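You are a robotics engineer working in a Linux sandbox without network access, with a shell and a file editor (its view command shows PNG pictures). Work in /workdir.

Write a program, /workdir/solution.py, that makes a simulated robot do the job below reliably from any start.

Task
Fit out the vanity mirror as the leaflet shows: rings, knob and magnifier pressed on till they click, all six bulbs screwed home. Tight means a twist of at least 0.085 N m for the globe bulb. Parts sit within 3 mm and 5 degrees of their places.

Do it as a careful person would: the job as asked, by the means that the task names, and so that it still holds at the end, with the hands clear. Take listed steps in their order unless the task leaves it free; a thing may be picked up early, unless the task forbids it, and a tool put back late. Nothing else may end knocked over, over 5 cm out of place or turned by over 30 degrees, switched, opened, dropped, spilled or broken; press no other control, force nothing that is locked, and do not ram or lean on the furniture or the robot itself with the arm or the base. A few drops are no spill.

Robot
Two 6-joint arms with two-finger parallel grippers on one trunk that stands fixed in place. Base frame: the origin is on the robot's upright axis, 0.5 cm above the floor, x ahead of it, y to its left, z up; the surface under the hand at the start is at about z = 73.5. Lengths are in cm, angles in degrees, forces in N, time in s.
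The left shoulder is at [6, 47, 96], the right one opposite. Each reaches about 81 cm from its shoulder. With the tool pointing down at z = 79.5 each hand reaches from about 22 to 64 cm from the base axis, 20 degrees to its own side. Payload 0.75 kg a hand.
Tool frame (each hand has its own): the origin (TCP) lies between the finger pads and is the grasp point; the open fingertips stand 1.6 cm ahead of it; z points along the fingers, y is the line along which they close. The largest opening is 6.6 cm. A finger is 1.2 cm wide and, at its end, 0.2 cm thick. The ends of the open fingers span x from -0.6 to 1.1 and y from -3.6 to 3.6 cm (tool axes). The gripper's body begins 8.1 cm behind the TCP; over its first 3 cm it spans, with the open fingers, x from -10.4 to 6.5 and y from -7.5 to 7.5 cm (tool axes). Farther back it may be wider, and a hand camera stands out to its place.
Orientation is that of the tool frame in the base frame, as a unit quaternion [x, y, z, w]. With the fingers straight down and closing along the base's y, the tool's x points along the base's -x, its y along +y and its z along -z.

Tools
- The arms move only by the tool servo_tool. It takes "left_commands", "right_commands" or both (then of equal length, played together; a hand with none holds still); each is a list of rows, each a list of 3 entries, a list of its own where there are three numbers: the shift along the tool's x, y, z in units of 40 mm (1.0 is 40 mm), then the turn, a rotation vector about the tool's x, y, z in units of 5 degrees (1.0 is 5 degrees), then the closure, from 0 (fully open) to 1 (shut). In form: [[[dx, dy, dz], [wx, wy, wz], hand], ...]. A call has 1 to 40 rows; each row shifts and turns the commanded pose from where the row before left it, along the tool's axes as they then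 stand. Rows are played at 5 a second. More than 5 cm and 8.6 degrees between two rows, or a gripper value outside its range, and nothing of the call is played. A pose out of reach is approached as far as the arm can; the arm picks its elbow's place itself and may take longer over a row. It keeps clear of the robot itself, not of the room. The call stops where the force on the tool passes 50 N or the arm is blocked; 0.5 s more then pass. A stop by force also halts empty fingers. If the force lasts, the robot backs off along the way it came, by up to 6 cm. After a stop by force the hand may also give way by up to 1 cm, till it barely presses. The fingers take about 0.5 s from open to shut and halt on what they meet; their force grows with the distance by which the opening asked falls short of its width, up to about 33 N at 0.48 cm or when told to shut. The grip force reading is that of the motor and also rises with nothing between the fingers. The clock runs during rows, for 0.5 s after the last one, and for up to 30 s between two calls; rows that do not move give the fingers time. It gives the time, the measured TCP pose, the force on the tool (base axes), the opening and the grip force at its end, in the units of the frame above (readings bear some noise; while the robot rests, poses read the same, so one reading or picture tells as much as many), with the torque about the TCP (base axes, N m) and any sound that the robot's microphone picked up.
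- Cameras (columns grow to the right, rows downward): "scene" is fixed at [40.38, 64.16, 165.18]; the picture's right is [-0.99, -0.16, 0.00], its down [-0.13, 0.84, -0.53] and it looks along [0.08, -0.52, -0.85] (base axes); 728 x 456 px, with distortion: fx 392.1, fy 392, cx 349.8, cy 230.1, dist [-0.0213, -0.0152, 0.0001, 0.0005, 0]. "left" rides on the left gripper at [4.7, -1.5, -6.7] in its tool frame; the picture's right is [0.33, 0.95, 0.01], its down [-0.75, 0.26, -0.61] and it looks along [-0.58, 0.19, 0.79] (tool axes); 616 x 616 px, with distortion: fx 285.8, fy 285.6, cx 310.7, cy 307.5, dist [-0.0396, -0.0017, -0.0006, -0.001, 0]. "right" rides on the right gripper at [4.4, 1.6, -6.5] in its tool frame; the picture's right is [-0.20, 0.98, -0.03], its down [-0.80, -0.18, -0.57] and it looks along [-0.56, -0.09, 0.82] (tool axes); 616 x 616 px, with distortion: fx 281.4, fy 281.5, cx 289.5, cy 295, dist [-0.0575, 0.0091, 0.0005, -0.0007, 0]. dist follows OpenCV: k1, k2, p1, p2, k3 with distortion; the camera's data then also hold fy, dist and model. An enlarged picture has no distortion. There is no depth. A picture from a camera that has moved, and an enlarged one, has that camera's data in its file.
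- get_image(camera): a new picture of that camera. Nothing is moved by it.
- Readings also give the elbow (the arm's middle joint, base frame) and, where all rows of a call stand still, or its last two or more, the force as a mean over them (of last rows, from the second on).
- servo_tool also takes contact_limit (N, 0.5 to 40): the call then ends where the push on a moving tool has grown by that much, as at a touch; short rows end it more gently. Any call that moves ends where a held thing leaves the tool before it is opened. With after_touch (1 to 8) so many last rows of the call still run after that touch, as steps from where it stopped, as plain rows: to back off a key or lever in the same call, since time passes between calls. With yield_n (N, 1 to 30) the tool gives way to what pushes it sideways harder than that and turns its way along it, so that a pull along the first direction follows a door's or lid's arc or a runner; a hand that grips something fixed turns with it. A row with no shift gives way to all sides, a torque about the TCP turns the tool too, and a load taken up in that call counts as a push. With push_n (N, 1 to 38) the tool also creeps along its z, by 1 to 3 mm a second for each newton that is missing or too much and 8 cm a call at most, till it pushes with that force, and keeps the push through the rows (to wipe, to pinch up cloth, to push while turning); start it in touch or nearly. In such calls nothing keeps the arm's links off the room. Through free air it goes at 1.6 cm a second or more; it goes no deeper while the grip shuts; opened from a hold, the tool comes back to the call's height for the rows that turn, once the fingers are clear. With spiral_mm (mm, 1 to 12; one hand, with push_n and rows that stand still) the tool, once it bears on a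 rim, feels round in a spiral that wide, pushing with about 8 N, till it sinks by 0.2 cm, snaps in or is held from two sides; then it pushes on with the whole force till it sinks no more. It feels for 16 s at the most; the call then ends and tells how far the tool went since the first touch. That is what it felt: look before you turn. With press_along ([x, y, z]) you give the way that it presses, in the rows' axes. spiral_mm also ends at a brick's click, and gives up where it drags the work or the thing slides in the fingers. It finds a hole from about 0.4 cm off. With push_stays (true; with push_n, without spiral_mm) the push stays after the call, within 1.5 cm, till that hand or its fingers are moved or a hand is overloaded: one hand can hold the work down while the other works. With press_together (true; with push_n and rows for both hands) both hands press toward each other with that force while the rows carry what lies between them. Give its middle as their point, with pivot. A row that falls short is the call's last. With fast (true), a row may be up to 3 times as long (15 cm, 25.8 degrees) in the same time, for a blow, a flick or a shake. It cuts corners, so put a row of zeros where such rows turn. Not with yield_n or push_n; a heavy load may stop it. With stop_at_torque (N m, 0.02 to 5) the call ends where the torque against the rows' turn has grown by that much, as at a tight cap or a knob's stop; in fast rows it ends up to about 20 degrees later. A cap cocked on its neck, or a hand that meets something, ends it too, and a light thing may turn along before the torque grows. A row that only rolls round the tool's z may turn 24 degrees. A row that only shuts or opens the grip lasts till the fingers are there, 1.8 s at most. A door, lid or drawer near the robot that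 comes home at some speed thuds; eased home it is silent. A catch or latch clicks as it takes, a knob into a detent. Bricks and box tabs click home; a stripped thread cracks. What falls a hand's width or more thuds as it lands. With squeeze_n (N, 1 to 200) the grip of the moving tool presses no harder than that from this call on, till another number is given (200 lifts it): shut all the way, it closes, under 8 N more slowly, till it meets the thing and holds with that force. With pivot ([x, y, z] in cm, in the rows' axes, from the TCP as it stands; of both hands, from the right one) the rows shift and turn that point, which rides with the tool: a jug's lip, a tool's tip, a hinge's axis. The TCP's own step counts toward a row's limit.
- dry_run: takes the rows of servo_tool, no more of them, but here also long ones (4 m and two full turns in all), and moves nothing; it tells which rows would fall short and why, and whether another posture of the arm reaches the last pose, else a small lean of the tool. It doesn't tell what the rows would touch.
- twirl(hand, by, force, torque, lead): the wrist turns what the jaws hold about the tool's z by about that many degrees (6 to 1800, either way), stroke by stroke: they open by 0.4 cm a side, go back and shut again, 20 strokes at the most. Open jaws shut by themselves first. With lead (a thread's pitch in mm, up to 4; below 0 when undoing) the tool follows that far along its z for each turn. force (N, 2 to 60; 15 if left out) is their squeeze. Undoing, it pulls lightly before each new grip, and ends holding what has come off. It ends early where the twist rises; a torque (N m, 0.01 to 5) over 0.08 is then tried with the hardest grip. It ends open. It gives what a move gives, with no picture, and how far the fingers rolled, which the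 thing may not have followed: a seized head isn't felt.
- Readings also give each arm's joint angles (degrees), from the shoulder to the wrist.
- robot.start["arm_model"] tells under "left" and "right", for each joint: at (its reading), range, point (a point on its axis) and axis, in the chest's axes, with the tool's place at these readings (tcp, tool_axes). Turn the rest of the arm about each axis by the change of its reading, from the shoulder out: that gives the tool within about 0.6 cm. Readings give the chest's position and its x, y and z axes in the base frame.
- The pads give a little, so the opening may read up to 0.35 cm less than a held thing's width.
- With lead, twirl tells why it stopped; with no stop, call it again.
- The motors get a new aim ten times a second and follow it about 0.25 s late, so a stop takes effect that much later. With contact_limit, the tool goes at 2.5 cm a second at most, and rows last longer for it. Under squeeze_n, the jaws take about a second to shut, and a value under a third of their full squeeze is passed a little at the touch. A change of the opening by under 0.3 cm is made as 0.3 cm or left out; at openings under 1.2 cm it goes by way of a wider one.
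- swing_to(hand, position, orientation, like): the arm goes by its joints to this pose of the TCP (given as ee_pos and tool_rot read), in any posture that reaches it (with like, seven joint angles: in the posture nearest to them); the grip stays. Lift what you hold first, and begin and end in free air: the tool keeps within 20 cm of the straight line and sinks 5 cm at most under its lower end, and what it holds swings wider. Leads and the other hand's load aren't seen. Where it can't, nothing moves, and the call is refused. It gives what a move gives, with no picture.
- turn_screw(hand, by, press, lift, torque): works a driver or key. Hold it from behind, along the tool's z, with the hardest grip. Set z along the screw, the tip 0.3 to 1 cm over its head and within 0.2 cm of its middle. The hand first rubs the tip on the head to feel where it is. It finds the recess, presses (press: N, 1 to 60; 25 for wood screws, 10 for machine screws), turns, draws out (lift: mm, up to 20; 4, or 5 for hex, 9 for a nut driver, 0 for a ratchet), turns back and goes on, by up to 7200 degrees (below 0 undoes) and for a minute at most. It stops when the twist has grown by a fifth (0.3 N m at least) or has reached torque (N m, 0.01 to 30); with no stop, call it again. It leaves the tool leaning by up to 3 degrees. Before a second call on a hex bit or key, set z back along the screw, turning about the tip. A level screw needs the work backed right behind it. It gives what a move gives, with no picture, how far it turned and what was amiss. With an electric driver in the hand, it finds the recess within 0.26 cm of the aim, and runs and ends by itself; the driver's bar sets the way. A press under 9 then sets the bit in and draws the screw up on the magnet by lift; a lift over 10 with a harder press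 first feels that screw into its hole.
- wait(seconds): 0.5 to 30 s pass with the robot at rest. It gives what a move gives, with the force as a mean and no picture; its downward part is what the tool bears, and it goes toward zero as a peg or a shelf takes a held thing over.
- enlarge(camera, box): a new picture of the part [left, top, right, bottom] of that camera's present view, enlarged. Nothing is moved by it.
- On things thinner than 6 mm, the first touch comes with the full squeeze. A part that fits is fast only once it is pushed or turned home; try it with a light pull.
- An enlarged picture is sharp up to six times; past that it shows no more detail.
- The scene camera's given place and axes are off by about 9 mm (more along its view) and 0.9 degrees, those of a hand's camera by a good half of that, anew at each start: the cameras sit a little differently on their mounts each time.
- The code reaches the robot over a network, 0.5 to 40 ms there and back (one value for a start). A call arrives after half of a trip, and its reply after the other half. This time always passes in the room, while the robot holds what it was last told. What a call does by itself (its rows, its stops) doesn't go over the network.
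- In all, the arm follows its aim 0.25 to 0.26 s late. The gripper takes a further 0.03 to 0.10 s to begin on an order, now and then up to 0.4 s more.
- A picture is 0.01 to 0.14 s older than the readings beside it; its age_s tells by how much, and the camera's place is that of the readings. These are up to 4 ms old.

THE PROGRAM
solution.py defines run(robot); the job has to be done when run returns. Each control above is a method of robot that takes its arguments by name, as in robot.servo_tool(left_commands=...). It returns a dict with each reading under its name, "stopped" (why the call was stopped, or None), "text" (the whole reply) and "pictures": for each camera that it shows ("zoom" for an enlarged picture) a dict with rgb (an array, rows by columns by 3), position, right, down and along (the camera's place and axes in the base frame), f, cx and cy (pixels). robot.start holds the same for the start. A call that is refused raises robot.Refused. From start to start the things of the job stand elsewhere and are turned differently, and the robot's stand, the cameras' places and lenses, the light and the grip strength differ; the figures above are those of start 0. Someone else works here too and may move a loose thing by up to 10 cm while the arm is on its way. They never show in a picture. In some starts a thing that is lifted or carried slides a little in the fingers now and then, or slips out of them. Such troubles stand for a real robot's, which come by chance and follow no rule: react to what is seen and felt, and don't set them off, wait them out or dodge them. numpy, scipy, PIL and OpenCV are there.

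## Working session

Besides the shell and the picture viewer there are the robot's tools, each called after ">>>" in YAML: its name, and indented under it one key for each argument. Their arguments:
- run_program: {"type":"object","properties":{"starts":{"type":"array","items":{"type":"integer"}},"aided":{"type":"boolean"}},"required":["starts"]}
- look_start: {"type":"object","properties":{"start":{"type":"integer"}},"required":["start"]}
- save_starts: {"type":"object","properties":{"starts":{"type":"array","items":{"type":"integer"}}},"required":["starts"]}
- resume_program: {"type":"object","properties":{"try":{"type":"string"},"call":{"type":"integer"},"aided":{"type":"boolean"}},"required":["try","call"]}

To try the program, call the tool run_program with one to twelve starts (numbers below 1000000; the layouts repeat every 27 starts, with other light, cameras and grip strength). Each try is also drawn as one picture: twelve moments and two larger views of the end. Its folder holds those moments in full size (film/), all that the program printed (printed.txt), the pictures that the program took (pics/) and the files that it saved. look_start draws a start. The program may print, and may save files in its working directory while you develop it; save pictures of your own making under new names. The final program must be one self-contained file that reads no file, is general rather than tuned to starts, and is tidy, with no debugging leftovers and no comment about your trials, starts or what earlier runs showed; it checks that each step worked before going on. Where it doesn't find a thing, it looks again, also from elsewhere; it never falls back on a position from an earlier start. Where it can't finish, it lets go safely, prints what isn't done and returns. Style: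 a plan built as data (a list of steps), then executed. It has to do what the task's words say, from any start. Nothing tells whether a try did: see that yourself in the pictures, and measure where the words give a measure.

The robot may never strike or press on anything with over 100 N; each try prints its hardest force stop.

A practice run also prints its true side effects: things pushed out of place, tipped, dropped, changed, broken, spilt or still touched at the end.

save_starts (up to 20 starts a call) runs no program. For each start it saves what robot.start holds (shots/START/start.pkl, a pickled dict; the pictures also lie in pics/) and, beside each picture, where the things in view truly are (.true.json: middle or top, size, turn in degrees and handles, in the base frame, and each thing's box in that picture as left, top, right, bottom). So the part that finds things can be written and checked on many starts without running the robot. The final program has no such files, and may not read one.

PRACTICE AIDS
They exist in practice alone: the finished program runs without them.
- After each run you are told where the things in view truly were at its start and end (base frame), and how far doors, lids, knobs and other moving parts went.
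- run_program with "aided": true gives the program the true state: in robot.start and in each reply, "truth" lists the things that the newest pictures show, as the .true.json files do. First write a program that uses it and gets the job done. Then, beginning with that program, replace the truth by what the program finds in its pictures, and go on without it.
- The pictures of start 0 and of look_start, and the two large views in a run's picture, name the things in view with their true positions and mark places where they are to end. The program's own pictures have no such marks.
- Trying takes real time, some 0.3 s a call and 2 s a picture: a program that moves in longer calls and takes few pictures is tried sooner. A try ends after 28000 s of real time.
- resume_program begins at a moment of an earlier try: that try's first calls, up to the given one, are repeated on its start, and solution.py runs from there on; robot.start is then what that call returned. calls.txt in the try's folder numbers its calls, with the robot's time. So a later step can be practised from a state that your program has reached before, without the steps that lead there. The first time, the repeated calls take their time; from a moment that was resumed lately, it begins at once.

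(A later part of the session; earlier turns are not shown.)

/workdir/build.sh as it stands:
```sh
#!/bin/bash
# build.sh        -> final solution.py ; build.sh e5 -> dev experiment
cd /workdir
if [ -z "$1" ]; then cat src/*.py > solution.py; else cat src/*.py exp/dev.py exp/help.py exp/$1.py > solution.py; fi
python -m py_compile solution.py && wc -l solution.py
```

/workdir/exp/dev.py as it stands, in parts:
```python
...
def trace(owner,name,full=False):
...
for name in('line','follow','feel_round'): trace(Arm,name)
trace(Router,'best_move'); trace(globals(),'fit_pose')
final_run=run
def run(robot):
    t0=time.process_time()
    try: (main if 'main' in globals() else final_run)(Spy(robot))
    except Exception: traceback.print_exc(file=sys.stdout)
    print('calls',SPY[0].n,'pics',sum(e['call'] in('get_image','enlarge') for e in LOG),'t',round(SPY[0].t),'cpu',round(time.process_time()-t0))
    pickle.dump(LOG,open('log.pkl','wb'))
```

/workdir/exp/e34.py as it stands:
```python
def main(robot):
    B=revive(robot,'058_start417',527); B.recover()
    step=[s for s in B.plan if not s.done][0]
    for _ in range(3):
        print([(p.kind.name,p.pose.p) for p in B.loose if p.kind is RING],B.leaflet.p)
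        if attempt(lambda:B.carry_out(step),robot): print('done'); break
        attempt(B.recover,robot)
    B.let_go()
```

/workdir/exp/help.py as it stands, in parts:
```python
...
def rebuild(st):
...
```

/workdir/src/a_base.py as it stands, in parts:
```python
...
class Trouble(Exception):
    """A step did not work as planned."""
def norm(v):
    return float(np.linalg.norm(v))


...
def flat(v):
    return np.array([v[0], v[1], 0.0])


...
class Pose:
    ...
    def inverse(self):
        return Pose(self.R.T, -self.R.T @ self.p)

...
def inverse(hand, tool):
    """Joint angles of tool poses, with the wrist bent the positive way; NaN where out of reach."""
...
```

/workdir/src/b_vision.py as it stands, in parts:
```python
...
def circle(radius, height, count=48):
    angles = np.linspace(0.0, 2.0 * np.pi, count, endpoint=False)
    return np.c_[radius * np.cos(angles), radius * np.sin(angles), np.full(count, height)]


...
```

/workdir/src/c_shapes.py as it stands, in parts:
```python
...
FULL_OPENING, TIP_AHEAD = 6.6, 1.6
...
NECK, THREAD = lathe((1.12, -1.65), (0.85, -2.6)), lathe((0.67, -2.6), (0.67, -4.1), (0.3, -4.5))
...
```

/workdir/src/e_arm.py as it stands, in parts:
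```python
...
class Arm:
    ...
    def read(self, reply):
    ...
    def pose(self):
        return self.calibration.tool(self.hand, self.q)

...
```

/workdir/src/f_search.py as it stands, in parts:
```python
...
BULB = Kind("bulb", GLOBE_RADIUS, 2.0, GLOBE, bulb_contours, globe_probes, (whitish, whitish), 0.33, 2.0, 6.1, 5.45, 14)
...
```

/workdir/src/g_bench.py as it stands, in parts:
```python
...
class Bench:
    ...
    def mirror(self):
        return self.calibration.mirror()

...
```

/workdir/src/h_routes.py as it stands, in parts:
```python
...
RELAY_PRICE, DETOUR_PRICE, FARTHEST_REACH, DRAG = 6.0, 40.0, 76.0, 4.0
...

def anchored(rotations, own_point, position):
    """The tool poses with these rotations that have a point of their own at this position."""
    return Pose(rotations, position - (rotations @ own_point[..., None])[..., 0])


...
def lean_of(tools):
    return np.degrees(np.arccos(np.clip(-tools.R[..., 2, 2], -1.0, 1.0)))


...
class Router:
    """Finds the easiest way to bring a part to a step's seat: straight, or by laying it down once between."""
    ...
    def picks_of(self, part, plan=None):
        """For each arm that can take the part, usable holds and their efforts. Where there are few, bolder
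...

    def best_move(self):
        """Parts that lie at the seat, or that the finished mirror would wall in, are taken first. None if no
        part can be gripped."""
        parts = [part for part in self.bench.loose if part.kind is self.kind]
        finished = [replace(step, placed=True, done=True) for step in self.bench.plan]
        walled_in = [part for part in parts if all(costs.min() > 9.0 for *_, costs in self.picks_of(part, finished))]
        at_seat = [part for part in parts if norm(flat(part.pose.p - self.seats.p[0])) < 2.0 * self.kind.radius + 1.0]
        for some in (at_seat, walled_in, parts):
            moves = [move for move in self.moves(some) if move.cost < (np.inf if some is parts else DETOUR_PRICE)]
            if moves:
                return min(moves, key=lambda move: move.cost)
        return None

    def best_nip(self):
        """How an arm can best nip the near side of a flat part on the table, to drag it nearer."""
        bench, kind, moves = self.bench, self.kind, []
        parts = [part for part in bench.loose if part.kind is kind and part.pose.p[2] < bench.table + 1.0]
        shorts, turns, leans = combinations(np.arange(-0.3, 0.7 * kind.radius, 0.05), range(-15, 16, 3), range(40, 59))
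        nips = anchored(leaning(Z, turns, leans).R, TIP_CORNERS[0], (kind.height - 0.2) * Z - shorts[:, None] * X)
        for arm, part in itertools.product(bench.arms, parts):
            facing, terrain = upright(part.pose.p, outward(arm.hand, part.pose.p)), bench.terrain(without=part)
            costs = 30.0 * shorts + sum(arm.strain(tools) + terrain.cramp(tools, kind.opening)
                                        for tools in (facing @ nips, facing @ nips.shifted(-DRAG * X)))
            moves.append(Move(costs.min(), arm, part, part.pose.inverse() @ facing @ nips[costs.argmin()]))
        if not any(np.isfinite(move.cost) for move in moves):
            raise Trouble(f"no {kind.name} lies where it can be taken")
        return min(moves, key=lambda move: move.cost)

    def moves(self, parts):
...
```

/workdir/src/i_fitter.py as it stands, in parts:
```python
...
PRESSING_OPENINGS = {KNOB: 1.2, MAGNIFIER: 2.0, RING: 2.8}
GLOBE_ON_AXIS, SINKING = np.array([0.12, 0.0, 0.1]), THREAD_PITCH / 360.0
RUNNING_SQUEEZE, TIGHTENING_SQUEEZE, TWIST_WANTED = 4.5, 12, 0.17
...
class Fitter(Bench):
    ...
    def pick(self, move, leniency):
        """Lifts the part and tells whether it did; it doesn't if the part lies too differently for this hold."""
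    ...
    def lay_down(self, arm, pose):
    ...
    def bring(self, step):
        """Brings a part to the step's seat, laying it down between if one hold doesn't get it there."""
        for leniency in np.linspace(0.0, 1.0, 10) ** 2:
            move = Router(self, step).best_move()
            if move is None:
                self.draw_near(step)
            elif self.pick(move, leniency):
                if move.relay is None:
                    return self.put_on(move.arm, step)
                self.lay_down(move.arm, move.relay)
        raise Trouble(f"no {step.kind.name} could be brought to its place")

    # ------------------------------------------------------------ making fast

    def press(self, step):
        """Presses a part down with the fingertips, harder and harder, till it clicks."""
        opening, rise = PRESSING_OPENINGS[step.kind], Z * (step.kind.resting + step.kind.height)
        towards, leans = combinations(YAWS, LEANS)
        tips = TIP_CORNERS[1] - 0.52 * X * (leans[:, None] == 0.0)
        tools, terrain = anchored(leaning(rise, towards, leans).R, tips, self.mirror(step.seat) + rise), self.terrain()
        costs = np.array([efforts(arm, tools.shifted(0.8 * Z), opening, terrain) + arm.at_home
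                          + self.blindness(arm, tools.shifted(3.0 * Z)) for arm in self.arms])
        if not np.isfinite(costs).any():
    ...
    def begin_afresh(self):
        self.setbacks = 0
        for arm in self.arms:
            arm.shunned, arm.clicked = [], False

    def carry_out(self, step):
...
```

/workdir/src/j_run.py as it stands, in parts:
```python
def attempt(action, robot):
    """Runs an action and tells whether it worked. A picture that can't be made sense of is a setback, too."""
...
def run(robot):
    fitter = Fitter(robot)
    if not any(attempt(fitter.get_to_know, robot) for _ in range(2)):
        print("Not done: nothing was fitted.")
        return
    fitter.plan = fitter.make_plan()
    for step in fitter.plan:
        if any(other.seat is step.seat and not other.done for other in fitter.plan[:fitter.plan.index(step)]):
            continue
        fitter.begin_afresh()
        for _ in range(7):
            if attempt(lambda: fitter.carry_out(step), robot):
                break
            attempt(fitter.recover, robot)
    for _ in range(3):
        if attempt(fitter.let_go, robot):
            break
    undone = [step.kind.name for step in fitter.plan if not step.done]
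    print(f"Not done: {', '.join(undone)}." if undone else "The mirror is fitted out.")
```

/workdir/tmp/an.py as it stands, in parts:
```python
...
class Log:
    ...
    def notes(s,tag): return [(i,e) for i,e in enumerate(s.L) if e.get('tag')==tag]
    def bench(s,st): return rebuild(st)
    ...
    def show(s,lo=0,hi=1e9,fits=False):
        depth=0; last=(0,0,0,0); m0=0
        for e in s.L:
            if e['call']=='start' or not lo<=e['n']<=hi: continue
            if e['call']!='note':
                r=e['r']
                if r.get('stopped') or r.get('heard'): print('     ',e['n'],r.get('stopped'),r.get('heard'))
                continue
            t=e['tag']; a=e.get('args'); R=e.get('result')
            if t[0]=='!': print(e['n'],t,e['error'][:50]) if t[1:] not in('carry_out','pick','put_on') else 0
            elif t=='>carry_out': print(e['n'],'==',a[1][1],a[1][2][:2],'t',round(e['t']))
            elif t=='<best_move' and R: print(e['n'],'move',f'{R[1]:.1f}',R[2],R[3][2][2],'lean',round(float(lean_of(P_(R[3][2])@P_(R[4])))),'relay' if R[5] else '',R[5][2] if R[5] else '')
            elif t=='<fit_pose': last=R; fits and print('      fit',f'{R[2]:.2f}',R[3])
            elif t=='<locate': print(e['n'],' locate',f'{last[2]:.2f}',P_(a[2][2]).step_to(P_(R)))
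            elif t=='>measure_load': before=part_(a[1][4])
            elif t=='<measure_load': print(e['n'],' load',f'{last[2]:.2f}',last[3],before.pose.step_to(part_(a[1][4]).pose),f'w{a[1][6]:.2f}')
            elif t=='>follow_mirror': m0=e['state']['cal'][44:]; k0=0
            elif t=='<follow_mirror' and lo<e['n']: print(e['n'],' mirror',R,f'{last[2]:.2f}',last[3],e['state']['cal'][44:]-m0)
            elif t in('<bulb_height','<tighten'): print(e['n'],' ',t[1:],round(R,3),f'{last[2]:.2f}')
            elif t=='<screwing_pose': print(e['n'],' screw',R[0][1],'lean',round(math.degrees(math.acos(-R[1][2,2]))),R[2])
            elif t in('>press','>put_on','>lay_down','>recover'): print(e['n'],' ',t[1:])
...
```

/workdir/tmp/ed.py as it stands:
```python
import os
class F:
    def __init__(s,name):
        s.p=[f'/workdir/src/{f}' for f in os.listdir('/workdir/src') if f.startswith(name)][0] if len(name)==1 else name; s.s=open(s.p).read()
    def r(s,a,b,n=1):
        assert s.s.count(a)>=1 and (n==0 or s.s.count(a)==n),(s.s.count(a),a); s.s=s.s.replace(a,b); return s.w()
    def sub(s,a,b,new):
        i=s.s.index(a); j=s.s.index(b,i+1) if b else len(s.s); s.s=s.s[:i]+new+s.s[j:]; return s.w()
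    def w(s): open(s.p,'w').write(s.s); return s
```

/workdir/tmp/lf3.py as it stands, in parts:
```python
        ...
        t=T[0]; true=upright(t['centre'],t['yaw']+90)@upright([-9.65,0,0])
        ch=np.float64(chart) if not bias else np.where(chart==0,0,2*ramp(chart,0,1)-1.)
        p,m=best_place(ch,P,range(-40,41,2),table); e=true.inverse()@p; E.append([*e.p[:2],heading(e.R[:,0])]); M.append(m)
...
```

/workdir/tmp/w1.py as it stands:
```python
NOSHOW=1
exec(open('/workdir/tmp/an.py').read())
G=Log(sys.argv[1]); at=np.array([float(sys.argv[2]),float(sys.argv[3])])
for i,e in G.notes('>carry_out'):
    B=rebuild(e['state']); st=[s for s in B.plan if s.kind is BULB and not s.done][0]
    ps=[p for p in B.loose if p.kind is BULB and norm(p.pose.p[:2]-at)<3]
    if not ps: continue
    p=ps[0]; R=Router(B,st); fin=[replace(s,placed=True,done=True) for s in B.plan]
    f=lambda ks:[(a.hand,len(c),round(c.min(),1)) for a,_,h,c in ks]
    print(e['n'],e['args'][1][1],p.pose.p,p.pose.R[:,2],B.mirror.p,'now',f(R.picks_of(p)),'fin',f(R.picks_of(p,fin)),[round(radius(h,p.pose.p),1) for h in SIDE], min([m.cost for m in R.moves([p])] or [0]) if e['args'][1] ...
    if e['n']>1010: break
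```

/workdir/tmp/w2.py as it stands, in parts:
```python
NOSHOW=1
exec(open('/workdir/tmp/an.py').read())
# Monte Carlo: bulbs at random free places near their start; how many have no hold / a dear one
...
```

```bash
cd /workdir && python - <<'E'
exec(open('/workdir/tmp/ed.py').read())
h=F('h')
h.r("tuple(range(24, 61, 4)), np.arange","(0, 12, *range(24, 61, 4)), np.arange")
h.r("BOLDNESS = [(0.0, 0.2, 0.0), (0.5, 0.2, 2.5), (0.9, 0.2, 4.5), (0.7, -0.1, 7.0), (0.9, -0.4, 9.0)]",
"""BOLDNESS = [(0.0, 0.2, 0.0), (0.5, 0.2, 2.5), (0.9, 0.2, 4.5), (1.4, 0.2, 7.0), (1.9, 0.2, 9.5),
            (1.9, -0.1, 13.0), (1.9, -0.4, 15.0)]""")
h.r('''def holds_on(kind''','''def clear_of_base(holds):
    """Whether the fingers keep off a bulb's neck and thread when they shut on its globe by each of these holds."""
    points = np.r_[NECK[::4], THREAD[::4], circle(1.0, -2.1, 12), circle(0.67, -3.3, 12)]
    x, y, z = np.moveaxis((points - holds.p[:, None]) @ holds.R, -1, 0)
    back = TIP_AHEAD - z
    return ~np.any((np.abs(y) > 1.9) & (back > -0.2) & (x > -0.3 - 0.34 * back) & (x < 1.15 + 0.19 * back), axis=1)


def holds_on(kind''')
h.r("holds[np.abs(holds.R[:, 2, 1]) < 0.7 + 0.16 * stretch * (holds.R[:, 2, 2] < 0.3)]","holds[clear_of_base(holds)]")
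h.r("(0.2 + 0.3 * stretch) * kind.height","min(0.2 + 0.3 * stretch, 0.5) * kind.height")
h.r('''A bulb's base has to face the camera,
        and there should be room to turn it on."""
        base = -holds.R[:, 2]
        fitting = (base[:, 0] > 0.55 - slack) & (np.abs(base[:, 1]) < 0.35 + slack) | (self.kind is not BULB)
''','''A bulb has to lie well between the pads with
        its base facing the camera, and there should be room to turn it on."""
        base, deep = -holds.R[:, 2], np.linalg.norm(holds.p, axis=1) < 1.4 + 4.0 * slack
        fitting = deep & (base[:, 0] > 0.55 - slack) & (np.abs(base[:, 1]) < 0.35 + slack) | (self.kind is not BULB)
''')
F('f').r("return -0.65 < opening","return -0.65 - 0.3 * (self is BULB) < opening")
E
python tmp/w1.py 061_start454 64 -5 | sed 's/np.float64//g' | cut -c1-8,62-400; python tmp/w1.py 061_start456 42 14 | sed 's/np.float64//g' | cut -c1-8,62-500| tail -3;  timeout 500 python tmp/w2.py
```

```text
58 knob 76.3 ] now [('right', 19, (16.9)), ('right', 25, (17.8))] fin [] [77.2, 72.3] 27.313444153199796 [70.5 -8.  73.7]
94 magni4.21 76.31] now [('right', 24, (16.9))] fin [] [77.2, 72.3] 27.304723426267003 [70.5 -8.  73.7]
133 ring 76.31] now [('right', 25, (16.9))] fin [] [77.2, 72.3]  [70.5 -8.  73.7]
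170 ring 76.33] now [('right', 12, (16.9)), ('right', 16, (20.4)), ('right', 21, (18.4))] fin [] [77.2, 72.3]  [70.5 -8.  73.7]
229 ring 76.31] now [('right', 12, (16.9)), ('right', 18, (20.4)), ('right', 24, (18.4))] fin [] [77.2, 72.3]  [70.5  -8.   73.71]
260 ring 76.28] now [('right', 10, (16.9)), ('right', 16, (20.4)), ('right', 19, (22.4))] fin [] [77.2, 72.3]  [70.5  -8.   73.71]
308 ring 76.3 ] now [('right', 6, (17.1)), ('right', 12, (20.6)), ('right', 18, (22.6))] fin [] [77.2, 72.3]  [70.5  -8.   73.71]
344 ring 76.3 ] now [('right', 6, (17.1)), ('right', 11, (20.6)), ('right', 18, (22.6))] fin [] [77.2, 72.3]  [70.5  -8.   73.71]
388 ring 76.31] now [('right', 5, (18.1)), ('right', 8, (21.6)), ('right', 15, (23.6))] fin [] [77.2, 72.3]  [70.5  -8.   73.71]
431 bulb 76.31] now [('right', 5, (18.1)), ('right', 8, (21.6)), ('right', 15, (23.6))] fin [] [77.2, 72.3] 28.312443121318438 [70.5  -8.   73.71]
533 bulb 76.32] now [] fin [] [77.2, 72.3] 0 [70.5  -8.   73.71]
654 bulb 76.34] now [] fin [] [77.2, 72.3] 0 [70.5  -8.   73.71]
760 bulb 76.33] now [] fin [] [77.2, 72.3] 0 [70.5  -8.   73.71]
905 bulb 76.34] now [] fin [] [77.2, 72.3] 0 [70.5  -8.   73.71]
1002 bul1 76.33] now [] fin [] [77.2, 72.3] 0 [70.5  -8.   73.71]
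1051 bul3 76.33] now [] fin [] [77.1, 72.2] 0 [70.5  -8.   73.73]
386 ring.16] now [('left', 15, (13.0)), ('left', 784, (10.2)), ('right', 1, (14.1)), ('right', 9, (16.6)), ('right', 13, (20.1)), ('right', 13, (22.1))] fin [('left', 9, (13.0)), ('left', 511, (10.2))] [48.6, 71.2]  [69.5  -4.   74.56]
441 bulb.17] now [('left', 15, (13.0)), ('left', 784, (10.2)), ('right', 8, (16.6)), ('right', 12, (20.1)), ('right', 12, (22.1))] fin [('left', 15, (13.0)), ('left', 517, (10.2))] [48.6, 71.2] 20.831228137105256 [69.5  -4.   74.56]
503 bulb.21] now [('left', 14, (13.0)), ('left', 819, (10.2)), ('right', 3, (17.3)), ('right', 8, (20.8)), ('right', 8, (22.8))] fin [('left', 14, (13.0)), ('left', 542, (10.2))] [48.7, 71.3] 23.563364961114033 [69.   -4.5  74.61]
0 own [4.1 4.1] moved none [0 0] []
1 own [7.1 7.1] moved none [0 0] []
2 own [2.1 2.1] moved none [0 0] []
3 own [11.6 11.6] moved none [0 0] []
4 own [10.1 22.5] moved none [0 0] []
5 own [4.7 4.7] moved none [0 0] []
6 own [2. 2.] moved none [0 0] []
7 own [0.8 0.8] moved none [0 0] []
8 own [9.7 9.7] moved none [0 0] []
9 own [0.8 0.8] moved none [0 0] []
10 own [6.1 6.1] moved none [0 0] []
11 own [12.8 12.8] moved none [0 0] []
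12 own [7.9 7.9] moved none [0 0] []
13 own [3.8 8.1] moved none [0 0] []
14 own [9.1 9.1] moved none [0 0] []
15 own [5.9 5.9] moved none [0 0] []
16 own [3.8 4. ] moved none [0 0] []
17 own [8.6 8.6] moved none [0 0] []
18 own [5.1 5.1] moved none [0 0] []
19 own [5.8 9.7] moved none [0 1] [72.]
20 own [1.5 1.5] moved none [0 0] []
21 own [5. 5.] moved none [0 0] []
22 own [16.6 99. ] moved none [0 3] [74. 74. 74.]
23 own [2.1 2.1] moved none [0 0] []
24 own [12.8 12.8] moved none [0 0] []
25 own [3.8 3.8] moved none [0 0] []
26 own [3.7 3.7] moved none [0 0] []
473 [0 4] [ 7 10] 132.20042872428894
```

```bash
cd /workdir && python - <<'E'
exec(open('/workdir/tmp/ed.py').read())
h=F('h')
h.r("(np.abs(y) > 1.9) & (back > -0.2) & (x > -0.3 - 0.34 * back) & (x < 1.15 + 0.19 * back)","(np.abs(y) > 2.05) & (back > -0.1) & (x > -0.2 - 0.34 * back) & (x < 1.05 + 0.19 * back)")
h.sub("    def best_move(self):","    def best_nip(self):",'''    def final_effort(self, part):
        """How awkward it would be to take the part from beside the finished mirror."""
        finished = [replace(step, placed=True, done=True) for step in self.bench.plan]
        return min((costs.min() for *_, costs in self.picks_of(part, finished)), default=np.inf)

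    def best_move(self):
        """Parts that lie at the seat, or that the finished mirror would wall in, are taken first. None if no
        part can be gripped."""
        parts = [part for part in self.bench.loose if part.kind is self.kind]
        walled_in = [part for part in parts if self.final_effort(part) > 9.0]
        at_seat = [part for part in parts if norm(flat(part.pose.p - self.seats.p[0])) < 2.0 * self.kind.radius + 1.0]
        return (cheapest(self.moves(at_seat), DETOUR_PRICE + RELAY_PRICE)
                or cheapest(self.moves(walled_in), DETOUR_PRICE + RELAY_PRICE) or cheapest(self.moves(parts)))

    def way_out(self):
        """A move to the open table for a part that could hardly be taken later, if there is one."""
        parts = [part for part in self.bench.loose if part.kind is self.kind and self.final_effort(part) > 20.0]
        return cheapest(move for move in self.moves(parts) if move.relay and move.relay.p[2] < self.bench.mirror.p[2])

''')
h.r('''        if not any(np.isfinite(move.cost) for move in moves):
            raise Trouble(f"no {kind.name} lies where it can be taken")
        return min(moves, key=lambda move: move.cost)
''','''        if not cheapest(moves):
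            raise Trouble(f"no {kind.name} lies where it can be taken")
        return cheapest(moves)
''')
h.r('''def anchored(''','''def cheapest(moves, limit=np.inf):
    return min((move for move in moves if move.cost < limit), key=lambda move: move.cost, default=None)


def anchored(''')
i=F('i')
i.r("for leniency in np.linspace(0.0, 1.0, 10) ** 2:","for leniency in LENIENCIES:")
i.r("GLOBE_ON_AXIS, SINKING =","LENIENCIES = np.linspace(0.0, 1.0, 10) ** 2\nGLOBE_ON_AXIS, SINKING =")
i.r('''        raise Trouble(f"no {step.kind.name} could be brought to its place")
''','''        raise Trouble(f"no {step.kind.name} could be brought to its place")

    def bring_out_bulbs(self):
        """Lays those bulbs on the open table which the parts on the mirror would wall in."""
        step = next(step for step in self.plan if step.kind is BULB)
        for leniency in LENIENCIES:
            move = Router(self, step).way_out()
            if move is None:
                return
            if self.pick(move, leniency):
                self.lay_down(move.arm, move.relay)
''')
j=F('j')
j.r('''def run(robot):''','''def persist(action, fitter, robot, times):
    """Tries an action up to so many times, looking over the table after each setback."""
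    fitter.begin_afresh()
    for _ in range(times):
        if attempt(action, robot):
            return
        attempt(fitter.recover, robot)


def run(robot):''')
j.sub("    for step in fitter.plan:","    for _ in range(3):",'''    persist(fitter.bring_out_bulbs, fitter, robot, 3)
    for step in fitter.plan:
        if all(other.done for other in fitter.plan[:fitter.plan.index(step)] if other.seat is step.seat):
            persist(lambda: fitter.carry_out(step), fitter, robot, 7)
''')
F('/workdir/exp/dev.py').r("trace(Router,'best_move');","trace(Router,'best_move'); trace(Router,'way_out');")
F('/workdir/tmp/an.py').r("t=='<best_move' and R","t in('<best_move','<way_out') and R")
E
cat > tmp/w3.py <<'E'
NOSHOW=1
exec(open('/workdir/tmp/an.py').read())
for d in sorted(glob.glob('runs/04[678]_*')+glob.glob('runs/05[78]_*')+glob.glob('runs/061_*')):
    G=Log(d); es=[e for i,e in G.notes('>carry_out')]
    B=rebuild(es[0]['state']); st=[s for s in B.plan if s.kind is BULB][0]; R=Router(B,st); m=R.way_out(); fe=max(R.final_effort(p) for p in B.loose if p.kind is BULB)
    if fe>9: print(d,int(d[-3:])%27,round(fe,1),m and (round(m.cost,1),m.arm.hand,m.part.pose.p,m.relay.p,m.hold.inverse().p,lean_of(m.part.pose@m.hold).round()),flush=True)
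E
timeout 560 python tmp/w3.py
```

```text
runs/046_start352 1 13.1 None
runs/046_start354 3 10.9 None
runs/046_start355 4 22.6 (np.float64(25.2), 'left', array([66.29,  9.  , 75.95]), array([31.  , 51.  , 75.98]), array([0.35, 0.  , 1.7 ]), np.float64(40.0))
runs/046_start362 11 12.7 None
runs/047_start370 19 10.8 None
runs/047_start373 22 inf (np.float64(23.3), 'right', array([64.12, -4.48, 75.59]), array([ 43.  , -51.  ,  75.69]), array([ 0.35, -0.  ,  2.2 ]), np.float64(40.0))
runs/048_start379 1 13.1 None
runs/048_start381 3 9.5 None
runs/048_start382 4 inf (np.float64(28.0), 'left', array([66.31,  8.62, 75.86]), array([43., 51., 76.]), array([ 0.35, -0.  ,  1.7 ]), np.float64(36.0))
runs/057_start400 22 inf (np.float64(23.3), 'right', array([63.86, -3.89, 75.68]), array([ 43.  , -51.  ,  75.75]), array([0.35, 0.  , 2.2 ]), np.float64(40.0))
runs/057_start406 1 10.6 None
runs/057_start409 4 24.5 (np.float64(26.0), 'left', array([66.37,  9.29, 75.92]), array([43.  , 54.  , 76.04]), array([ 0.35, -0.  ,  1.7 ]), np.float64(36.0))
runs/058_start424 19 10.0 None
runs/058_start435 3 14.9 None
runs/061_start454 22 inf (np.float64(23.3), 'right', array([64.01, -3.88, 75.48]), array([ 43. , -51. ,  75.7]), array([ 0.35, -0.  ,  2.2 ]), np.float64(40.0))
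runs/061_start456 24 13.0 None
```

```bash
cd /workdir && ./build.sh empty; df -h /workdir | tail -1
```

```text
2262 solution.py
/dev/vda        252G   16G   66G  20% /
```

>>> run_program:
  starts: [454,456,481,483,463,490,462,489,470,460,478,467]
  aided: true

```text
start 454: the program ran to its end; ended at 1966 s after 1106 calls; force stops 0; side effects: none; picture: runs/063_start454/film.png
truly, at the start (base frame, cm): vanity mirror middle [43.3, -4.1, 75.7], turned -179.0 degrees; trim ring middle [48.5, -21.4, 74.3], turned 25.0 degrees; trim ring middle [35.5, -44.3, 74.3], turned -169.0 degrees; trim ring middle [66.1, -16.2, 74.3], turned -170.0 degrees; trim ring middle [58.5, -39.7, 74.3], turned 5.0 degrees; trim ring middle [43.6, -31.4, 74.3], turned -151.0 degrees; trim ring middle [32.1, -32.4, 74.3], turned 69.0 degrees; globe bulb middle [64.1, 34.0, 75.2], turned 40.0 degrees; globe bulb middle [64.3, 22.8, 75.2], turned 24.0 degrees; globe bulb middle [50.2, 36.3, 75.2], turned -62.0 degrees; globe bulb middle [36.9, 35.6, 75.2], turned 130.0 degrees; globe bulb middle [64.0, -5.0, 75.2], turned -162.0 degrees; globe bulb middle [63.7, 10.1, 75.2], turned 73.0 degrees; dimmer knob middle [39.5, -24.8, 74.5], turned 47.0 degrees; magnifying mirror middle [54.9, -29.5, 74.4], turned -165.0 degrees; bulb rack middle [46.0, 24.2, 74.7], turned -89.0 degrees
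truly, at the end (base frame, cm): vanity mirror middle [42.6, -4.2, 75.7], turned 175.0 degrees; trim ring middle [31.7, 4.7, 76.9], turned -85.0 degrees; trim ring middle [53.5, -14.1, 76.9], turned 91.0 degrees; trim ring middle [54.1, -5.6, 76.9], turned 31.0 degrees; trim ring middle [31.0, -3.8, 76.9], turned -120.0 degrees; globe bulb middle [31.0, -3.8, 79.5], turned 90.0 degrees; globe bulb middle [30.3, -12.2, 79.5], turned -19.0 degrees; globe bulb middle [54.1, -5.6, 79.5], turned 27.0 degrees; globe bulb middle [53.5, -14.1, 79.5], turned -155.0 degrees; globe bulb middle [31.7, 4.7, 79.5], turned -16.0 degrees; dimmer knob middle [39.5, 6.1, 77.1], turned -64.0 degrees; magnifying mirror middle [46.9, 5.5, 77.0], turned -65.0 degrees; bulb rack middle [46.0, 24.2, 74.7], turned -89.0 degrees
Setback: the magnifier is no longer where it was
The mirror is fitted out.
calls 1106 pics 180 t 1966 cpu 75

start 456: the program ran to its end; ended at 1759 s after 984 calls; force stops 0; side effects: none; picture: runs/063_start456/film.png
truly, at the start (base frame, cm): vanity mirror middle [45.7, -4.5, 76.8], turned -96.0 degrees; trim ring middle [62.1, -15.8, 75.3], turned -175.0 degrees; trim ring middle [50.8, -32.0, 75.3], turned -121.0 degrees; trim ring middle [43.2, -34.9, 75.3], turned 148.0 degrees; trim ring middle [36.5, -23.8, 75.3], turned -150.0 degrees; trim ring middle [55.0, -41.1, 75.3], turned 70.0 degrees; trim ring middle [35.4, -41.8, 75.3], turned -162.0 degrees; globe bulb middle [34.4, 23.0, 76.2], turned -53.0 degrees; globe bulb middle [62.4, 17.7, 76.3], turned 129.0 degrees; globe bulb middle [44.2, 36.7, 76.2], turned 103.0 degrees; globe bulb middle [37.4, 35.7, 76.3], turned -45.0 degrees; globe bulb middle [40.9, 14.0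, 76.3], turned 100.0 degrees; globe bulb middle [58.1, 34.0, 76.2], turned 116.0 degrees; dimmer knob middle [41.6, -25.5, 75.5], turned -128.0 degrees; magnifying mirror middle [60.9, -24.4, 75.4], turned 109.0 degrees; bulb rack middle [48.0, 22.1, 75.7], turned -96.0 degrees
truly, at the end (base frame, cm): vanity mirror middle [45.1, -4.5, 76.8], turned -97.0 degrees; trim ring middle [52.6, -17.1, 77.9], turned -176.0 degrees; trim ring middle [47.0, 7.0, 77.9], turned 43.0 degrees; trim ring middle [35.7, -15.0, 77.9], turned -30.0 degrees; trim ring middle [44.2, -16.1, 77.9], turned 10.0 degrees; trim ring middle [38.6, 8.0, 77.9], turned -30.0 degrees; trim ring middle [55.4, 5.9, 77.9], turned 114.0 degrees; globe bulb middle [55.4, 5.9, 80.5], turned -1.0 degrees; globe bulb middle [38.6, 8.0, 80.5], turned -14.0 degrees; globe bulb middle [44.2, -16.1, 80.5], turned 39.0 degrees; globe bulb middle [35.7, -15.0, 80.5], turned 61.0 degrees; globe bulb middle [52.6, -17.1, 80.5], turned -150.0 degrees; globe bulb middle [47.0, 7.0, 80.5], turned 2.0 degrees; dimmer knob middle [34.7, -7.2, 78.1], turned -70.0 degrees; magnifying mirror middle [35.6, 0.2, 78.0], turned 99.0 degrees; bulb rack middle [48.0, 22.1, 75.7], turned -96.0 degrees
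The mirror is fitted out.
calls 984 pics 150 t 1759 cpu 62

start 481: the program ran to its end; ended at 2052 s after 1181 calls; force stops 0; side effects: none; picture: runs/063_start481/film.png
truly, at the start (base frame, cm): vanity mirror middle [43.3, -4.1, 75.7], turned -179.0 degrees; trim ring middle [48.5, -21.4, 74.3], turned 25.0 degrees; trim ring middle [35.5, -44.3, 74.3], turned -169.0 degrees; trim ring middle [66.1, -16.2, 74.3], turned -170.0 degrees; trim ring middle [58.5, -39.7, 74.3], turned 5.0 degrees; trim ring middle [43.6, -31.4, 74.3], turned -151.0 degrees; trim ring middle [32.1, -32.3, 74.3], turned 69.0 degrees; globe bulb middle [64.1, 34.1, 75.2], turned 40.0 degrees; globe bulb middle [64.3, 22.9, 75.2], turned 24.0 degrees; globe bulb middle [50.3, 36.3, 75.2], turned -62.0 degrees; globe bulb middle [36.7, 35.4, 75.1], turned 130.0 degrees; globe bulb middle [64.1, -5.3, 75.1], turned -162.0 degrees; globe bulb middle [63.7, 10.1, 75.2], turned 73.0 degrees; dimmer knob middle [39.5, -24.8, 74.5], turned 47.0 degrees; magnifying mirror middle [54.9, -29.5, 74.4], turned -165.0 degrees; bulb rack middle [46.0, 24.2, 74.7], turned -89.0 degrees
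truly, at the end (base frame, cm): vanity mirror middle [42.6, -4.9, 75.7], turned 178.0 degrees; trim ring middle [31.0, -4.9, 76.9], turned 98.0 degrees; trim ring middle [53.9, -14.3, 76.9], turned 22.0 degrees; trim ring middle [31.3, 3.6, 76.9], turned 137.0 degrees; trim ring middle [30.7, -13.4, 76.9], turned -24.0 degrees; trim ring middle [54.2, -5.8, 76.9], turned 83.0 degrees; trim ring middle [54.5, 2.7, 76.9], turned -34.0 degrees; globe bulb middle [54.5, 2.7, 79.5], turned -1.0 degrees; globe bulb middle [31.0, -4.9, 79.5], turned -45.0 degrees; globe bulb middle [30.7, -13.4, 79.5], turned -17.0 degrees; globe bulb middle [54.2, -5.8, 79.5], turned 30.0 degrees; globe bulb middle [53.9, -14.3, 79.5], turned -153.0 degrees; globe bulb middle [31.3, 3.6, 79.5], turned -1.0 degrees; dimmer knob middle [39.0, 5.3, 77.1], turned -60.0 degrees; magnifying mirror middle [46.5, 5.0, 77.0], turned 142.0 degrees; bulb rack middle [46.0, 24.2, 74.7], turned -89.0 degrees
Setback: the right arm was stopped: stopped in row 3 (right hand): the held thing left the tool; the commanded pose is now the measured one
Setback: the fingers missed the ring
The mirror is fitted out.
calls 1181 pics 204 t 2052 cpu 88

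start 483: the program ran to its end; ended at 1797 s after 1010 calls; force stops 0; side effects: none; picture: runs/063_start483/film.png
truly, at the start (base frame, cm): vanity mirror middle [45.7, -4.5, 76.8], turned -96.0 degrees; trim ring middle [62.1, -15.8, 75.3], turned -175.0 degrees; trim ring middle [50.8, -32.0, 75.3], turned -121.0 degrees; trim ring middle [43.2, -34.9, 75.3], turned 148.0 degrees; trim ring middle [36.5, -23.8, 75.3], turned -150.0 degrees; trim ring middle [55.0, -41.1, 75.3], turned 70.0 degrees; trim ring middle [35.4, -41.8, 75.3], turned -162.0 degrees; globe bulb middle [33.4, 22.2, 76.3], turned -53.0 degrees; globe bulb middle [62.7, 17.9, 76.3], turned 129.0 degrees; globe bulb middle [44.7, 36.8, 76.3], turned 103.0 degrees; globe bulb middle [37.1, 35.4, 76.3], turned -45.0 degrees; globe bulb middle [41.3, 13.8, 76.3], turned 104.0 degrees; globe bulb middle [60.3, 35.0, 76.3], turned 116.0 degrees; dimmer knob middle [41.6, -25.5, 75.5], turned -128.0 degrees; magnifying mirror middle [60.9, -24.4, 75.4], turned 109.0 degrees; bulb rack middle [48.0, 22.1, 75.7], turned -96.0 degrees
truly, at the end (base frame, cm): vanity mirror middle [44.5, -4.2, 76.8], turned -96.0 degrees; trim ring middle [52.3, -16.7, 77.9], turned -175.0 degrees; trim ring middle [46.2, 7.3, 77.9], turned 44.0 degrees; trim ring middle [35.4, -15.0, 77.9], turned -151.0 degrees; trim ring middle [43.9, -15.8, 77.9], turned -44.0 degrees; trim ring middle [37.7, 8.1, 77.9], turned -29.0 degrees; trim ring middle [54.7, 6.4, 77.9], turned -10.0 degrees; globe bulb middle [54.7, 6.4, 80.5], turned 17.0 degrees; globe bulb middle [46.2, 7.3, 80.5], turned -13.0 degrees; globe bulb middle [43.9, -15.8, 80.5], turned 46.0 degrees; globe bulb middle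 [35.4, -15.0, 80.5], turned 58.0 degrees; globe bulb middle [37.7, 8.1, 80.5], turned -16.0 degrees; globe bulb middle [52.3, -16.7, 80.5], turned -150.0 degrees; dimmer knob middle [34.2, -7.2, 78.1], turned -84.0 degrees; magnifying mirror middle [34.9, 0.2, 78.0], turned -135.0 degrees; bulb rack middle [48.0, 22.1, 75.7], turned -96.0 degrees
Setback: the ring is no longer where it was
The mirror is fitted out.
calls 1010 pics 169 t 1797 cpu 83

start 463: the program ran to its end; ended at 1788 s after 1051 calls; force stops 1, the hardest at 52 N; side effects: none; picture: runs/063_start463/film.png
truly, at the start (base frame, cm): vanity mirror middle [47.1, 2.8, 76.2], turned -87.0 degrees; trim ring middle [46.9, -30.6, 74.7], turned 22.0 degrees; trim ring middle [57.2, -27.4, 74.7], turned 124.0 degrees; trim ring middle [52.7, -38.5, 74.7], turned 117.0 degrees; trim ring middle [65.6, -32.4, 74.7], turned 66.0 degrees; trim ring middle [36.5, -38.4, 74.7], turned 114.0 degrees; trim ring middle [30.8, -14.3, 74.7], turned -14.0 degrees; globe bulb middle [60.8, 22.2, 75.6], turned 89.0 degrees; globe bulb middle [51.1, 22.7, 75.7], turned 85.0 degrees; globe bulb middle [64.9, 32.1, 75.6], turned -30.0 degrees; globe bulb middle [44.5, 40.2, 75.6], turned -162.0 degrees; globe bulb middle [66.3, 9.8, 75.7], turned -8.0 degrees; globe bulb middle [30.4, 29.7, 75.6], turned -170.0 degrees; dimmer knob middle [33.4, -21.8, 75.0], turned 163.0 degrees; magnifying mirror middle [46.9, -20.4, 74.8], turned -26.0 degrees; bulb rack middle [45.7, 30.8, 75.1], turned 93.0 degrees
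truly, at the end (base frame, cm): vanity mirror middle [46.6, 2.0, 76.2], turned -92.0 degrees; trim ring middle [55.2, -9.9, 77.4], turned -178.0 degrees; trim ring middle [46.7, -9.6, 77.4], turned 149.0 degrees; trim ring middle [56.0, 13.3, 77.4], turned -83.0 degrees; trim ring middle [39.1, 13.9, 77.4], turned 137.0 degrees; trim ring middle [47.6, 13.6, 77.4], turned -84.0 degrees; trim ring middle [38.2, -9.3, 77.4], turned 1.0 degrees; globe bulb middle [39.1, 13.9, 80.0], turned 0.0 degrees; globe bulb middle [55.2, -9.9, 80.0], turned 172.0 degrees; globe bulb middle [56.0, 13.3, 80.0], turned -17.0 degrees; globe bulb middle [46.7, -9.6, 80.0], turned 47.0 degrees; globe bulb middle [38.2, -9.3, 80.0], turned 89.0 degrees; globe bulb middle [47.6, 13.6, 80.0], turned -29.0 degrees; dimmer knob middle [36.5, -1.6, 77.6], turned 158.0 degrees; magnifying mirror middle [36.8, 5.9, 77.5], turned 130.0 degrees; bulb rack middle [45.7, 30.8, 75.1], turned 93.0 degrees
Setback: the ring is no longer where it was
The mirror is fitted out.
calls 1051 pics 178 t 1788 cpu 79

start 490: the program ran to its end; ended at 1819 s after 1033 calls; force stops 0; side effects: none; picture: runs/063_start490/film.png
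truly, at the start (base frame, cm): vanity mirror middle [47.1, 2.8, 76.2], turned -87.0 degrees; trim ring middle [46.9, -30.6, 74.7], turned 22.0 degrees; trim ring middle [57.2, -27.4, 74.7], turned 124.0 degrees; trim ring middle [52.7, -38.5, 74.7], turned 117.0 degrees; trim ring middle [65.6, -32.5, 74.7], turned 66.0 degrees; trim ring middle [36.5, -38.5, 74.7], turned 114.0 degrees; trim ring middle [30.8, -14.4, 74.7], turned -14.0 degrees; globe bulb middle [61.6, 22.2, 75.7], turned 89.0 degrees; globe bulb middle [50.9, 22.7, 75.6], turned 85.0 degrees; globe bulb middle [64.9, 31.9, 75.7], turned -30.0 degrees; globe bulb middle [44.6, 40.5, 75.7], turned -160.0 degrees; globe bulb middle [66.4, 10.3, 75.7], turned -8.0 degrees; globe bulb middle [30.4, 29.6, 75.7], turned -170.0 degrees; dimmer knob middle [33.4, -21.8, 75.0], turned 163.0 degrees; magnifying mirror middle [46.9, -20.4, 74.8], turned -26.0 degrees; bulb rack middle [45.7, 30.8, 75.1], turned 93.0 degrees
truly, at the end (base frame, cm): vanity mirror middle [45.8, 2.9, 76.2], turned -89.0 degrees; trim ring middle [46.6, -8.7, 77.4], turned -113.0 degrees; trim ring middle [37.5, 14.3, 77.4], turned -101.0 degrees; trim ring middle [38.1, -8.9, 77.4], turned -34.0 degrees; trim ring middle [46.0, 14.5, 77.4], turned 148.0 degrees; trim ring middle [55.1, -8.4, 77.4], turned -46.0 degrees; trim ring middle [54.5, 14.8, 77.4], turned -14.0 degrees; globe bulb middle [37.5, 14.3, 80.0], turned 15.0 degrees; globe bulb middle [55.1, -8.4, 80.0], turned 179.0 degrees; globe bulb middle [54.5, 14.8, 80.0], turned -13.0 degrees; globe bulb middle [38.1, -8.9, 80.0], turned 90.0 degrees; globe bulb middle [46.6, -8.7, 80.0], turned 31.0 degrees; globe bulb middle [46.0, 14.5, 80.0], turned -27.0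 degrees; dimmer knob middle [35.9, -1.3, 77.6], turned 171.0 degrees; magnifying mirror middle [35.7, 6.2, 77.5], turned 138.0 degrees; bulb rack middle [45.9, 30.5, 75.1], turned 91.0 degrees
Setback: the knob is no longer where it was
The mirror is fitted out.
calls 1033 pics 176 t 1819 cpu 77

start 462: the program ran to its end; ended at 3332 s after 2236 calls; force stops 0; side effects: none; picture: runs/063_start462/film.png
truly, at the start (base frame, cm): vanity mirror middle [48.3, -8.1, 76.1], turned -97.0 degrees; trim ring middle [40.7, -26.0, 74.6], turned 63.0 degrees; trim ring middle [32.6, -28.9, 74.6], turned -176.0 degrees; trim ring middle [56.5, -27.7, 74.6], turned -94.0 degrees; trim ring middle [39.5, -46.1, 74.6], turned -30.0 degrees; trim ring middle [66.0, -24.1, 74.6], turned -138.0 degrees; trim ring middle [63.3, -34.0, 74.6], turned -143.0 degrees; globe bulb middle [68.6, 9.2, 75.5], turned 170.0 degrees; globe bulb middle [75.8, 21.3, 75.5], turned -152.0 degrees; globe bulb middle [46.1, 36.5, 75.6], turned -74.0 degrees; globe bulb middle [34.4, 23.1, 75.6], turned 66.0 degrees; globe bulb middle [40.6, 11.8, 75.6], turned -101.0 degrees; globe bulb middle [63.4, 13.9, 75.5], turned 167.0 degrees; dimmer knob middle [58.9, -36.0, 74.8], turned -62.0 degrees; magnifying mirror middle [56.2, -43.2, 74.7], turned -129.0 degrees; bulb rack middle [52.1, 20.9, 75.0], turned -94.0 degrees
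truly, at the end (base frame, cm): vanity mirror middle [46.7, -8.1, 76.1], turned -98.0 degrees; trim ring middle [37.2, -18.5, 77.2], turned 168.0 degrees; trim ring middle [32.6, -28.9, 74.6], turned -176.0 degrees; trim ring middle [57.3, 2.1, 77.2], turned -110.0 degrees; trim ring middle [39.5, -46.1, 74.6], turned -30.0 degrees; trim ring middle [45.6, -19.6, 77.2], turned 80.0 degrees; trim ring middle [54.0, -20.8, 77.2], turned 68.0 degrees; globe bulb middle [54.0, -20.8, 79.8], turned -136.0 degrees; globe bulb middle [45.6, -19.6, 79.8], turned 180.0 degrees; globe bulb middle [37.2, -18.5, 79.8], turned 47.0 degrees; globe bulb middle [57.3, 2.1, 79.8], turned 16.0 degrees; globe bulb middle [40.6, 11.8, 75.6], turned -101.0 degrees; globe bulb middle [63.4, 13.9, 75.5], turned 167.0 degrees; dimmer knob middle [58.9, -36.0, 74.8], turned -62.0 degrees; magnifying mirror middle [56.2, -43.2, 74.7], turned -129.0 degrees; bulb rack middle [52.0, 21.1, 75.0], turned -93.0 degrees
Setback: no knob lies where it can be taken
Setback: no knob lies where it can be taken
Setback: no knob lies where it can be taken
Setback: the knob is no longer where it was
Setback: the knob is no longer where it was
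Setback: no knob lies where it can be taken
Setback: no knob lies where it can be taken
Setback: the magnifier is no longer where it was
Setback: the magnifier is no longer where it was
Setback: the magnifier is no longer where it was
Setback: no magnifier lies where it can be taken
Setback: the fingers missed the magnifier
Setback: no magnifier lies where it can be taken
Setback: the magnifier is no longer where it was
Setback: the ring is no longer where it was
Setback: no ring lies where it can be taken
Setback: no ring lies where it can be taken
Setback: no ring lies where it can be taken
Setback: no ring lies where it can be taken
Setback: no ring lies where it can be taken
Setback: the ring is no longer where it was
Setback: the ring is no longer where it was
Setback: the fingers missed the ring
Setback: no ring lies where it can be taken
Setback: no ring lies where it can be taken
Setback: no ring lies where it can be taken
Setback: no ring lies where it can be taken
Setback: the ring is no longer where it was
Setback: the ring is no longer where it was
Setback: the left arm cannot reach that far
Not done: knob, magnifier, ring, ring, bulb, bulb.
calls 2236 pics 729 t 3332 cpu 385

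start 489: the program ran to its end; ended at 2079 s after 1183 calls; force stops 0; side effects: none; picture: runs/063_start489/film.png
truly, at the start (base frame, cm): vanity mirror middle [48.3, -8.1, 76.1], turned -97.0 degrees; trim ring middle [40.7, -26.0, 74.6], turned 63.0 degrees; trim ring middle [32.6, -28.9, 74.6], turned -176.0 degrees; trim ring middle [56.5, -27.7, 74.6], turned -94.0 degrees; trim ring middle [39.5, -46.1, 74.6], turned -30.0 degrees; trim ring middle [66.0, -24.1, 74.6], turned -138.0 degrees; trim ring middle [63.3, -34.0, 74.6], turned -143.0 degrees; globe bulb middle [68.6, 9.1, 75.6], turned 170.0 degrees; globe bulb middle [75.9, 21.2, 75.6], turned -152.0 degrees; globe bulb middle [46.2, 36.5, 75.6], turned -74.0 degrees; globe bulb middle [33.9, 23.3, 75.4], turned 66.0 degrees; globe bulb middle [41.3, 11.7, 75.6], turned -101.0 degrees; globe bulb middle [64.8, 13.6, 75.6], turned 161.0 degrees; dimmer knob middle [58.9, -36.0, 74.8], turned -62.0 degrees; magnifying mirror middle [56.2, -43.2, 74.7], turned -129.0 degrees; bulb rack middle [52.1, 20.9, 75.0], turned -94.0 degrees
truly, at the end (base frame, cm): vanity mirror middle [47.5, -8.2, 76.1], turned -96.0 degrees; trim ring middle [55.1, -20.7, 77.2], turned -136.0 degrees; trim ring middle [49.2, 3.3, 77.2], turned 73.0 degrees; trim ring middle [46.7, -19.8, 77.2], turned -28.0 degrees; trim ring middle [57.7, 2.3, 77.2], turned 170.0 degrees; trim ring middle [40.8, 4.2, 77.2], turned -155.0 degrees; trim ring middle [38.2, -18.8, 77.2], turned -40.0 degrees; globe bulb middle [55.1, -20.7, 79.8], turned -133.0 degrees; globe bulb middle [46.7, -19.8, 79.8], turned -151.0 degrees; globe bulb middle [57.7, 2.3, 79.8], turned 47.0 degrees; globe bulb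 middle [38.2, -18.8, 79.8], turned 29.0 degrees; globe bulb middle [49.2, 3.3, 79.8], turned 0.0 degrees; globe bulb middle [40.8, 4.2, 79.8], turned 20.0 degrees; dimmer knob middle [37.1, -11.0, 77.4], turned -16.0 degrees; magnifying mirror middle [37.9, -3.6, 77.3], turned -83.0 degrees; bulb rack middle [52.1, 20.9, 75.0], turned -94.0 degrees
Setback: no magnifier lies where it can be taken
Setback: the ring is no longer where it was
The mirror is fitted out.
calls 1183 pics 193 t 2079 cpu 93

start 470: the program ran to its end; ended at 1797 s after 1029 calls; force stops 0; side effects: none; picture: runs/063_start470/film.png
truly, at the start (base frame, cm): 
truly, at the end (base frame, cm): 
Setback: the ring is no longer where it was
The mirror is fitted out.
calls 1029 pics 173 t 1797 cpu 73

start 460: the program ran to its end; ended at 1956 s after 1069 calls; force stops 0; side effects: none; picture: runs/063_start460/film.png
truly, at the start (base frame, cm): 
truly, at the end (base frame, cm): 
Setback: the knob is no longer where it was
The mirror is fitted out.
calls 1069 pics 169 t 1956 cpu 76

start 478: the program ran to its end; ended at 1806 s after 1044 calls; force stops 0; side effects: none; picture: runs/063_start478/film.png
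truly, at the start (base frame, cm): vanity mirror middle [47.6, 1.3, 76.6], turned -95.0 degrees; trim ring middle [40.3, -26.7, 75.2], turned 39.0 degrees; trim ring middle [50.6, -34.1, 75.2], turned -4.0 degrees; trim ring middle [53.1, -18.4, 75.2], turned -68.0 degrees; trim ring middle [35.1, -20.4, 75.2], turned 36.0 degrees; trim ring middle [41.3, -16.9, 75.2], turned -161.0 degrees; trim ring middle [57.6, -36.5, 75.2], turned 97.0 degrees; globe bulb middle [35.5, 23.2, 76.0], turned -158.0 degrees; globe bulb middle [36.0, 45.1, 76.0], turned -150.0 degrees; globe bulb middle [66.4, 12.2, 76.0], turned 175.0 degrees; globe bulb middle [62.4, 33.2, 76.0], turned 48.0 degrees; globe bulb middle [56.2, 42.0, 76.1], turned -91.0 degrees; globe bulb middle [66.0, 22.2, 76.0], turned -112.0 degrees; dimmer knob middle [70.7, -28.5, 75.4], turned -82.0 degrees; magnifying mirror middle [38.7, -39.2, 75.3], turned -58.0 degrees; bulb rack middle [49.0, 30.8, 75.6], turned -93.0 degrees
truly, at the end (base frame, cm): vanity mirror middle [47.0, 0.6, 76.6], turned -99.0 degrees; trim ring middle [49.2, 12.0, 77.8], turned -84.0 degrees; trim ring middle [45.8, -11.0, 77.8], turned 8.0 degrees; trim ring middle [37.4, -9.7, 77.8], turned -25.0 degrees; trim ring middle [57.6, 10.7, 77.8], turned -41.0 degrees; trim ring middle [40.8, 13.2, 77.8], turned 152.0 degrees; trim ring middle [54.2, -12.2, 77.8], turned 140.0 degrees; globe bulb middle [57.6, 10.7, 80.4], turned 0.0 degrees; globe bulb middle [45.8, -11.0, 80.4], turned 14.0 degrees; globe bulb middle [54.2, -12.2, 80.4], turned -153.0 degrees; globe bulb middle [40.8, 13.2, 80.4], turned -16.0 degrees; globe bulb middle [49.2, 12.0, 80.4], turned 2.0 degrees; globe bulb middle [37.4, -9.7, 80.4], turned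 91.0 degrees; dimmer knob middle [36.5, -1.9, 78.0], turned -146.0 degrees; magnifying mirror middle [37.7, 5.5, 77.9], turned 101.0 degrees; bulb rack middle [49.0, 30.8, 75.6], turned -93.0 degrees
Setback: the right arm was stopped: stopped in row 5 (right hand): the held thing left the tool; the commanded pose is now the measured one
The mirror is fitted out.
calls 1044 pics 178 t 1806 cpu 74

start 467: the program ran to its end; ended at 1784 s after 1043 calls; force stops 0; side effects: none; picture: runs/063_start467/film.png
truly, at the start (base frame, cm): vanity mirror middle [45.7, 7.4, 76.9], turned -87.0 degrees; trim ring middle [69.3, -22.5, 75.5], turned 160.0 degrees; trim ring middle [50.0, -16.1, 75.5], turned 26.0 degrees; trim ring middle [37.2, -13.8, 75.5], turned 145.0 degrees; trim ring middle [63.8, -19.9, 75.5], turned -163.0 degrees; trim ring middle [46.0, -30.9, 75.5], turned 158.0 degrees; trim ring middle [32.7, -27.9, 75.5], turned -20.0 degrees; globe bulb middle [68.6, 33.0, 76.4], turned 12.0 degrees; globe bulb middle [29.8, 27.4, 76.3], turned 115.0 degrees; globe bulb middle [35.3, 52.4, 76.4], turned 87.0 degrees; globe bulb middle [58.9, 47.5, 76.3], turned -69.0 degrees; globe bulb middle [31.1, 38.6, 77.1], turned -8.0 degrees; globe bulb middle [29.1, 43.5, 76.3], turned 137.0 degrees; dimmer knob middle [28.3, 5.5, 75.7], turned -116.0 degrees; magnifying mirror middle [64.1, 6.6, 75.6], turned -77.0 degrees; bulb rack middle [44.1, 35.9, 75.9], turned -89.0 degrees
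truly, at the end (base frame, cm): vanity mirror middle [45.3, 7.2, 76.9], turned -87.0 degrees; trim ring middle [36.7, 18.3, 78.1], turned 10.0 degrees; trim ring middle [46.5, -4.3, 78.1], turned 41.0 degrees; trim ring middle [38.0, -4.8, 78.1], turned -64.0 degrees; trim ring middle [45.2, 18.8, 78.1], turned 47.0 degrees; trim ring middle [55.0, -3.9, 78.1], turned 81.0 degrees; trim ring middle [53.6, 19.3, 78.1], turned -20.0 degrees; globe bulb middle [45.2, 18.8, 80.7], turned -1.0 degrees; globe bulb middle [46.5, -4.3, 80.7], turned 92.0 degrees; globe bulb middle [55.0, -3.9, 80.7], turned 47.0 degrees; globe bulb middle [38.0, -4.8, 80.7], turned 107.0 degrees; globe bulb middle [36.7, 18.3, 80.7], turned -16.0 degrees; globe bulb middle [53.6, 19.3, 80.7], turned -15.0 degrees; dimmer knob middle [35.6, 2.6, 78.3], turned -72.0 degrees; magnifying mirror middle [35.1, 10.1, 78.2], turned -2.0 degrees; bulb rack middle [44.1, 35.9, 75.9], turned -89.0 degrees
The mirror is fitted out.
calls 1043 pics 168 t 1784 cpu 68
```

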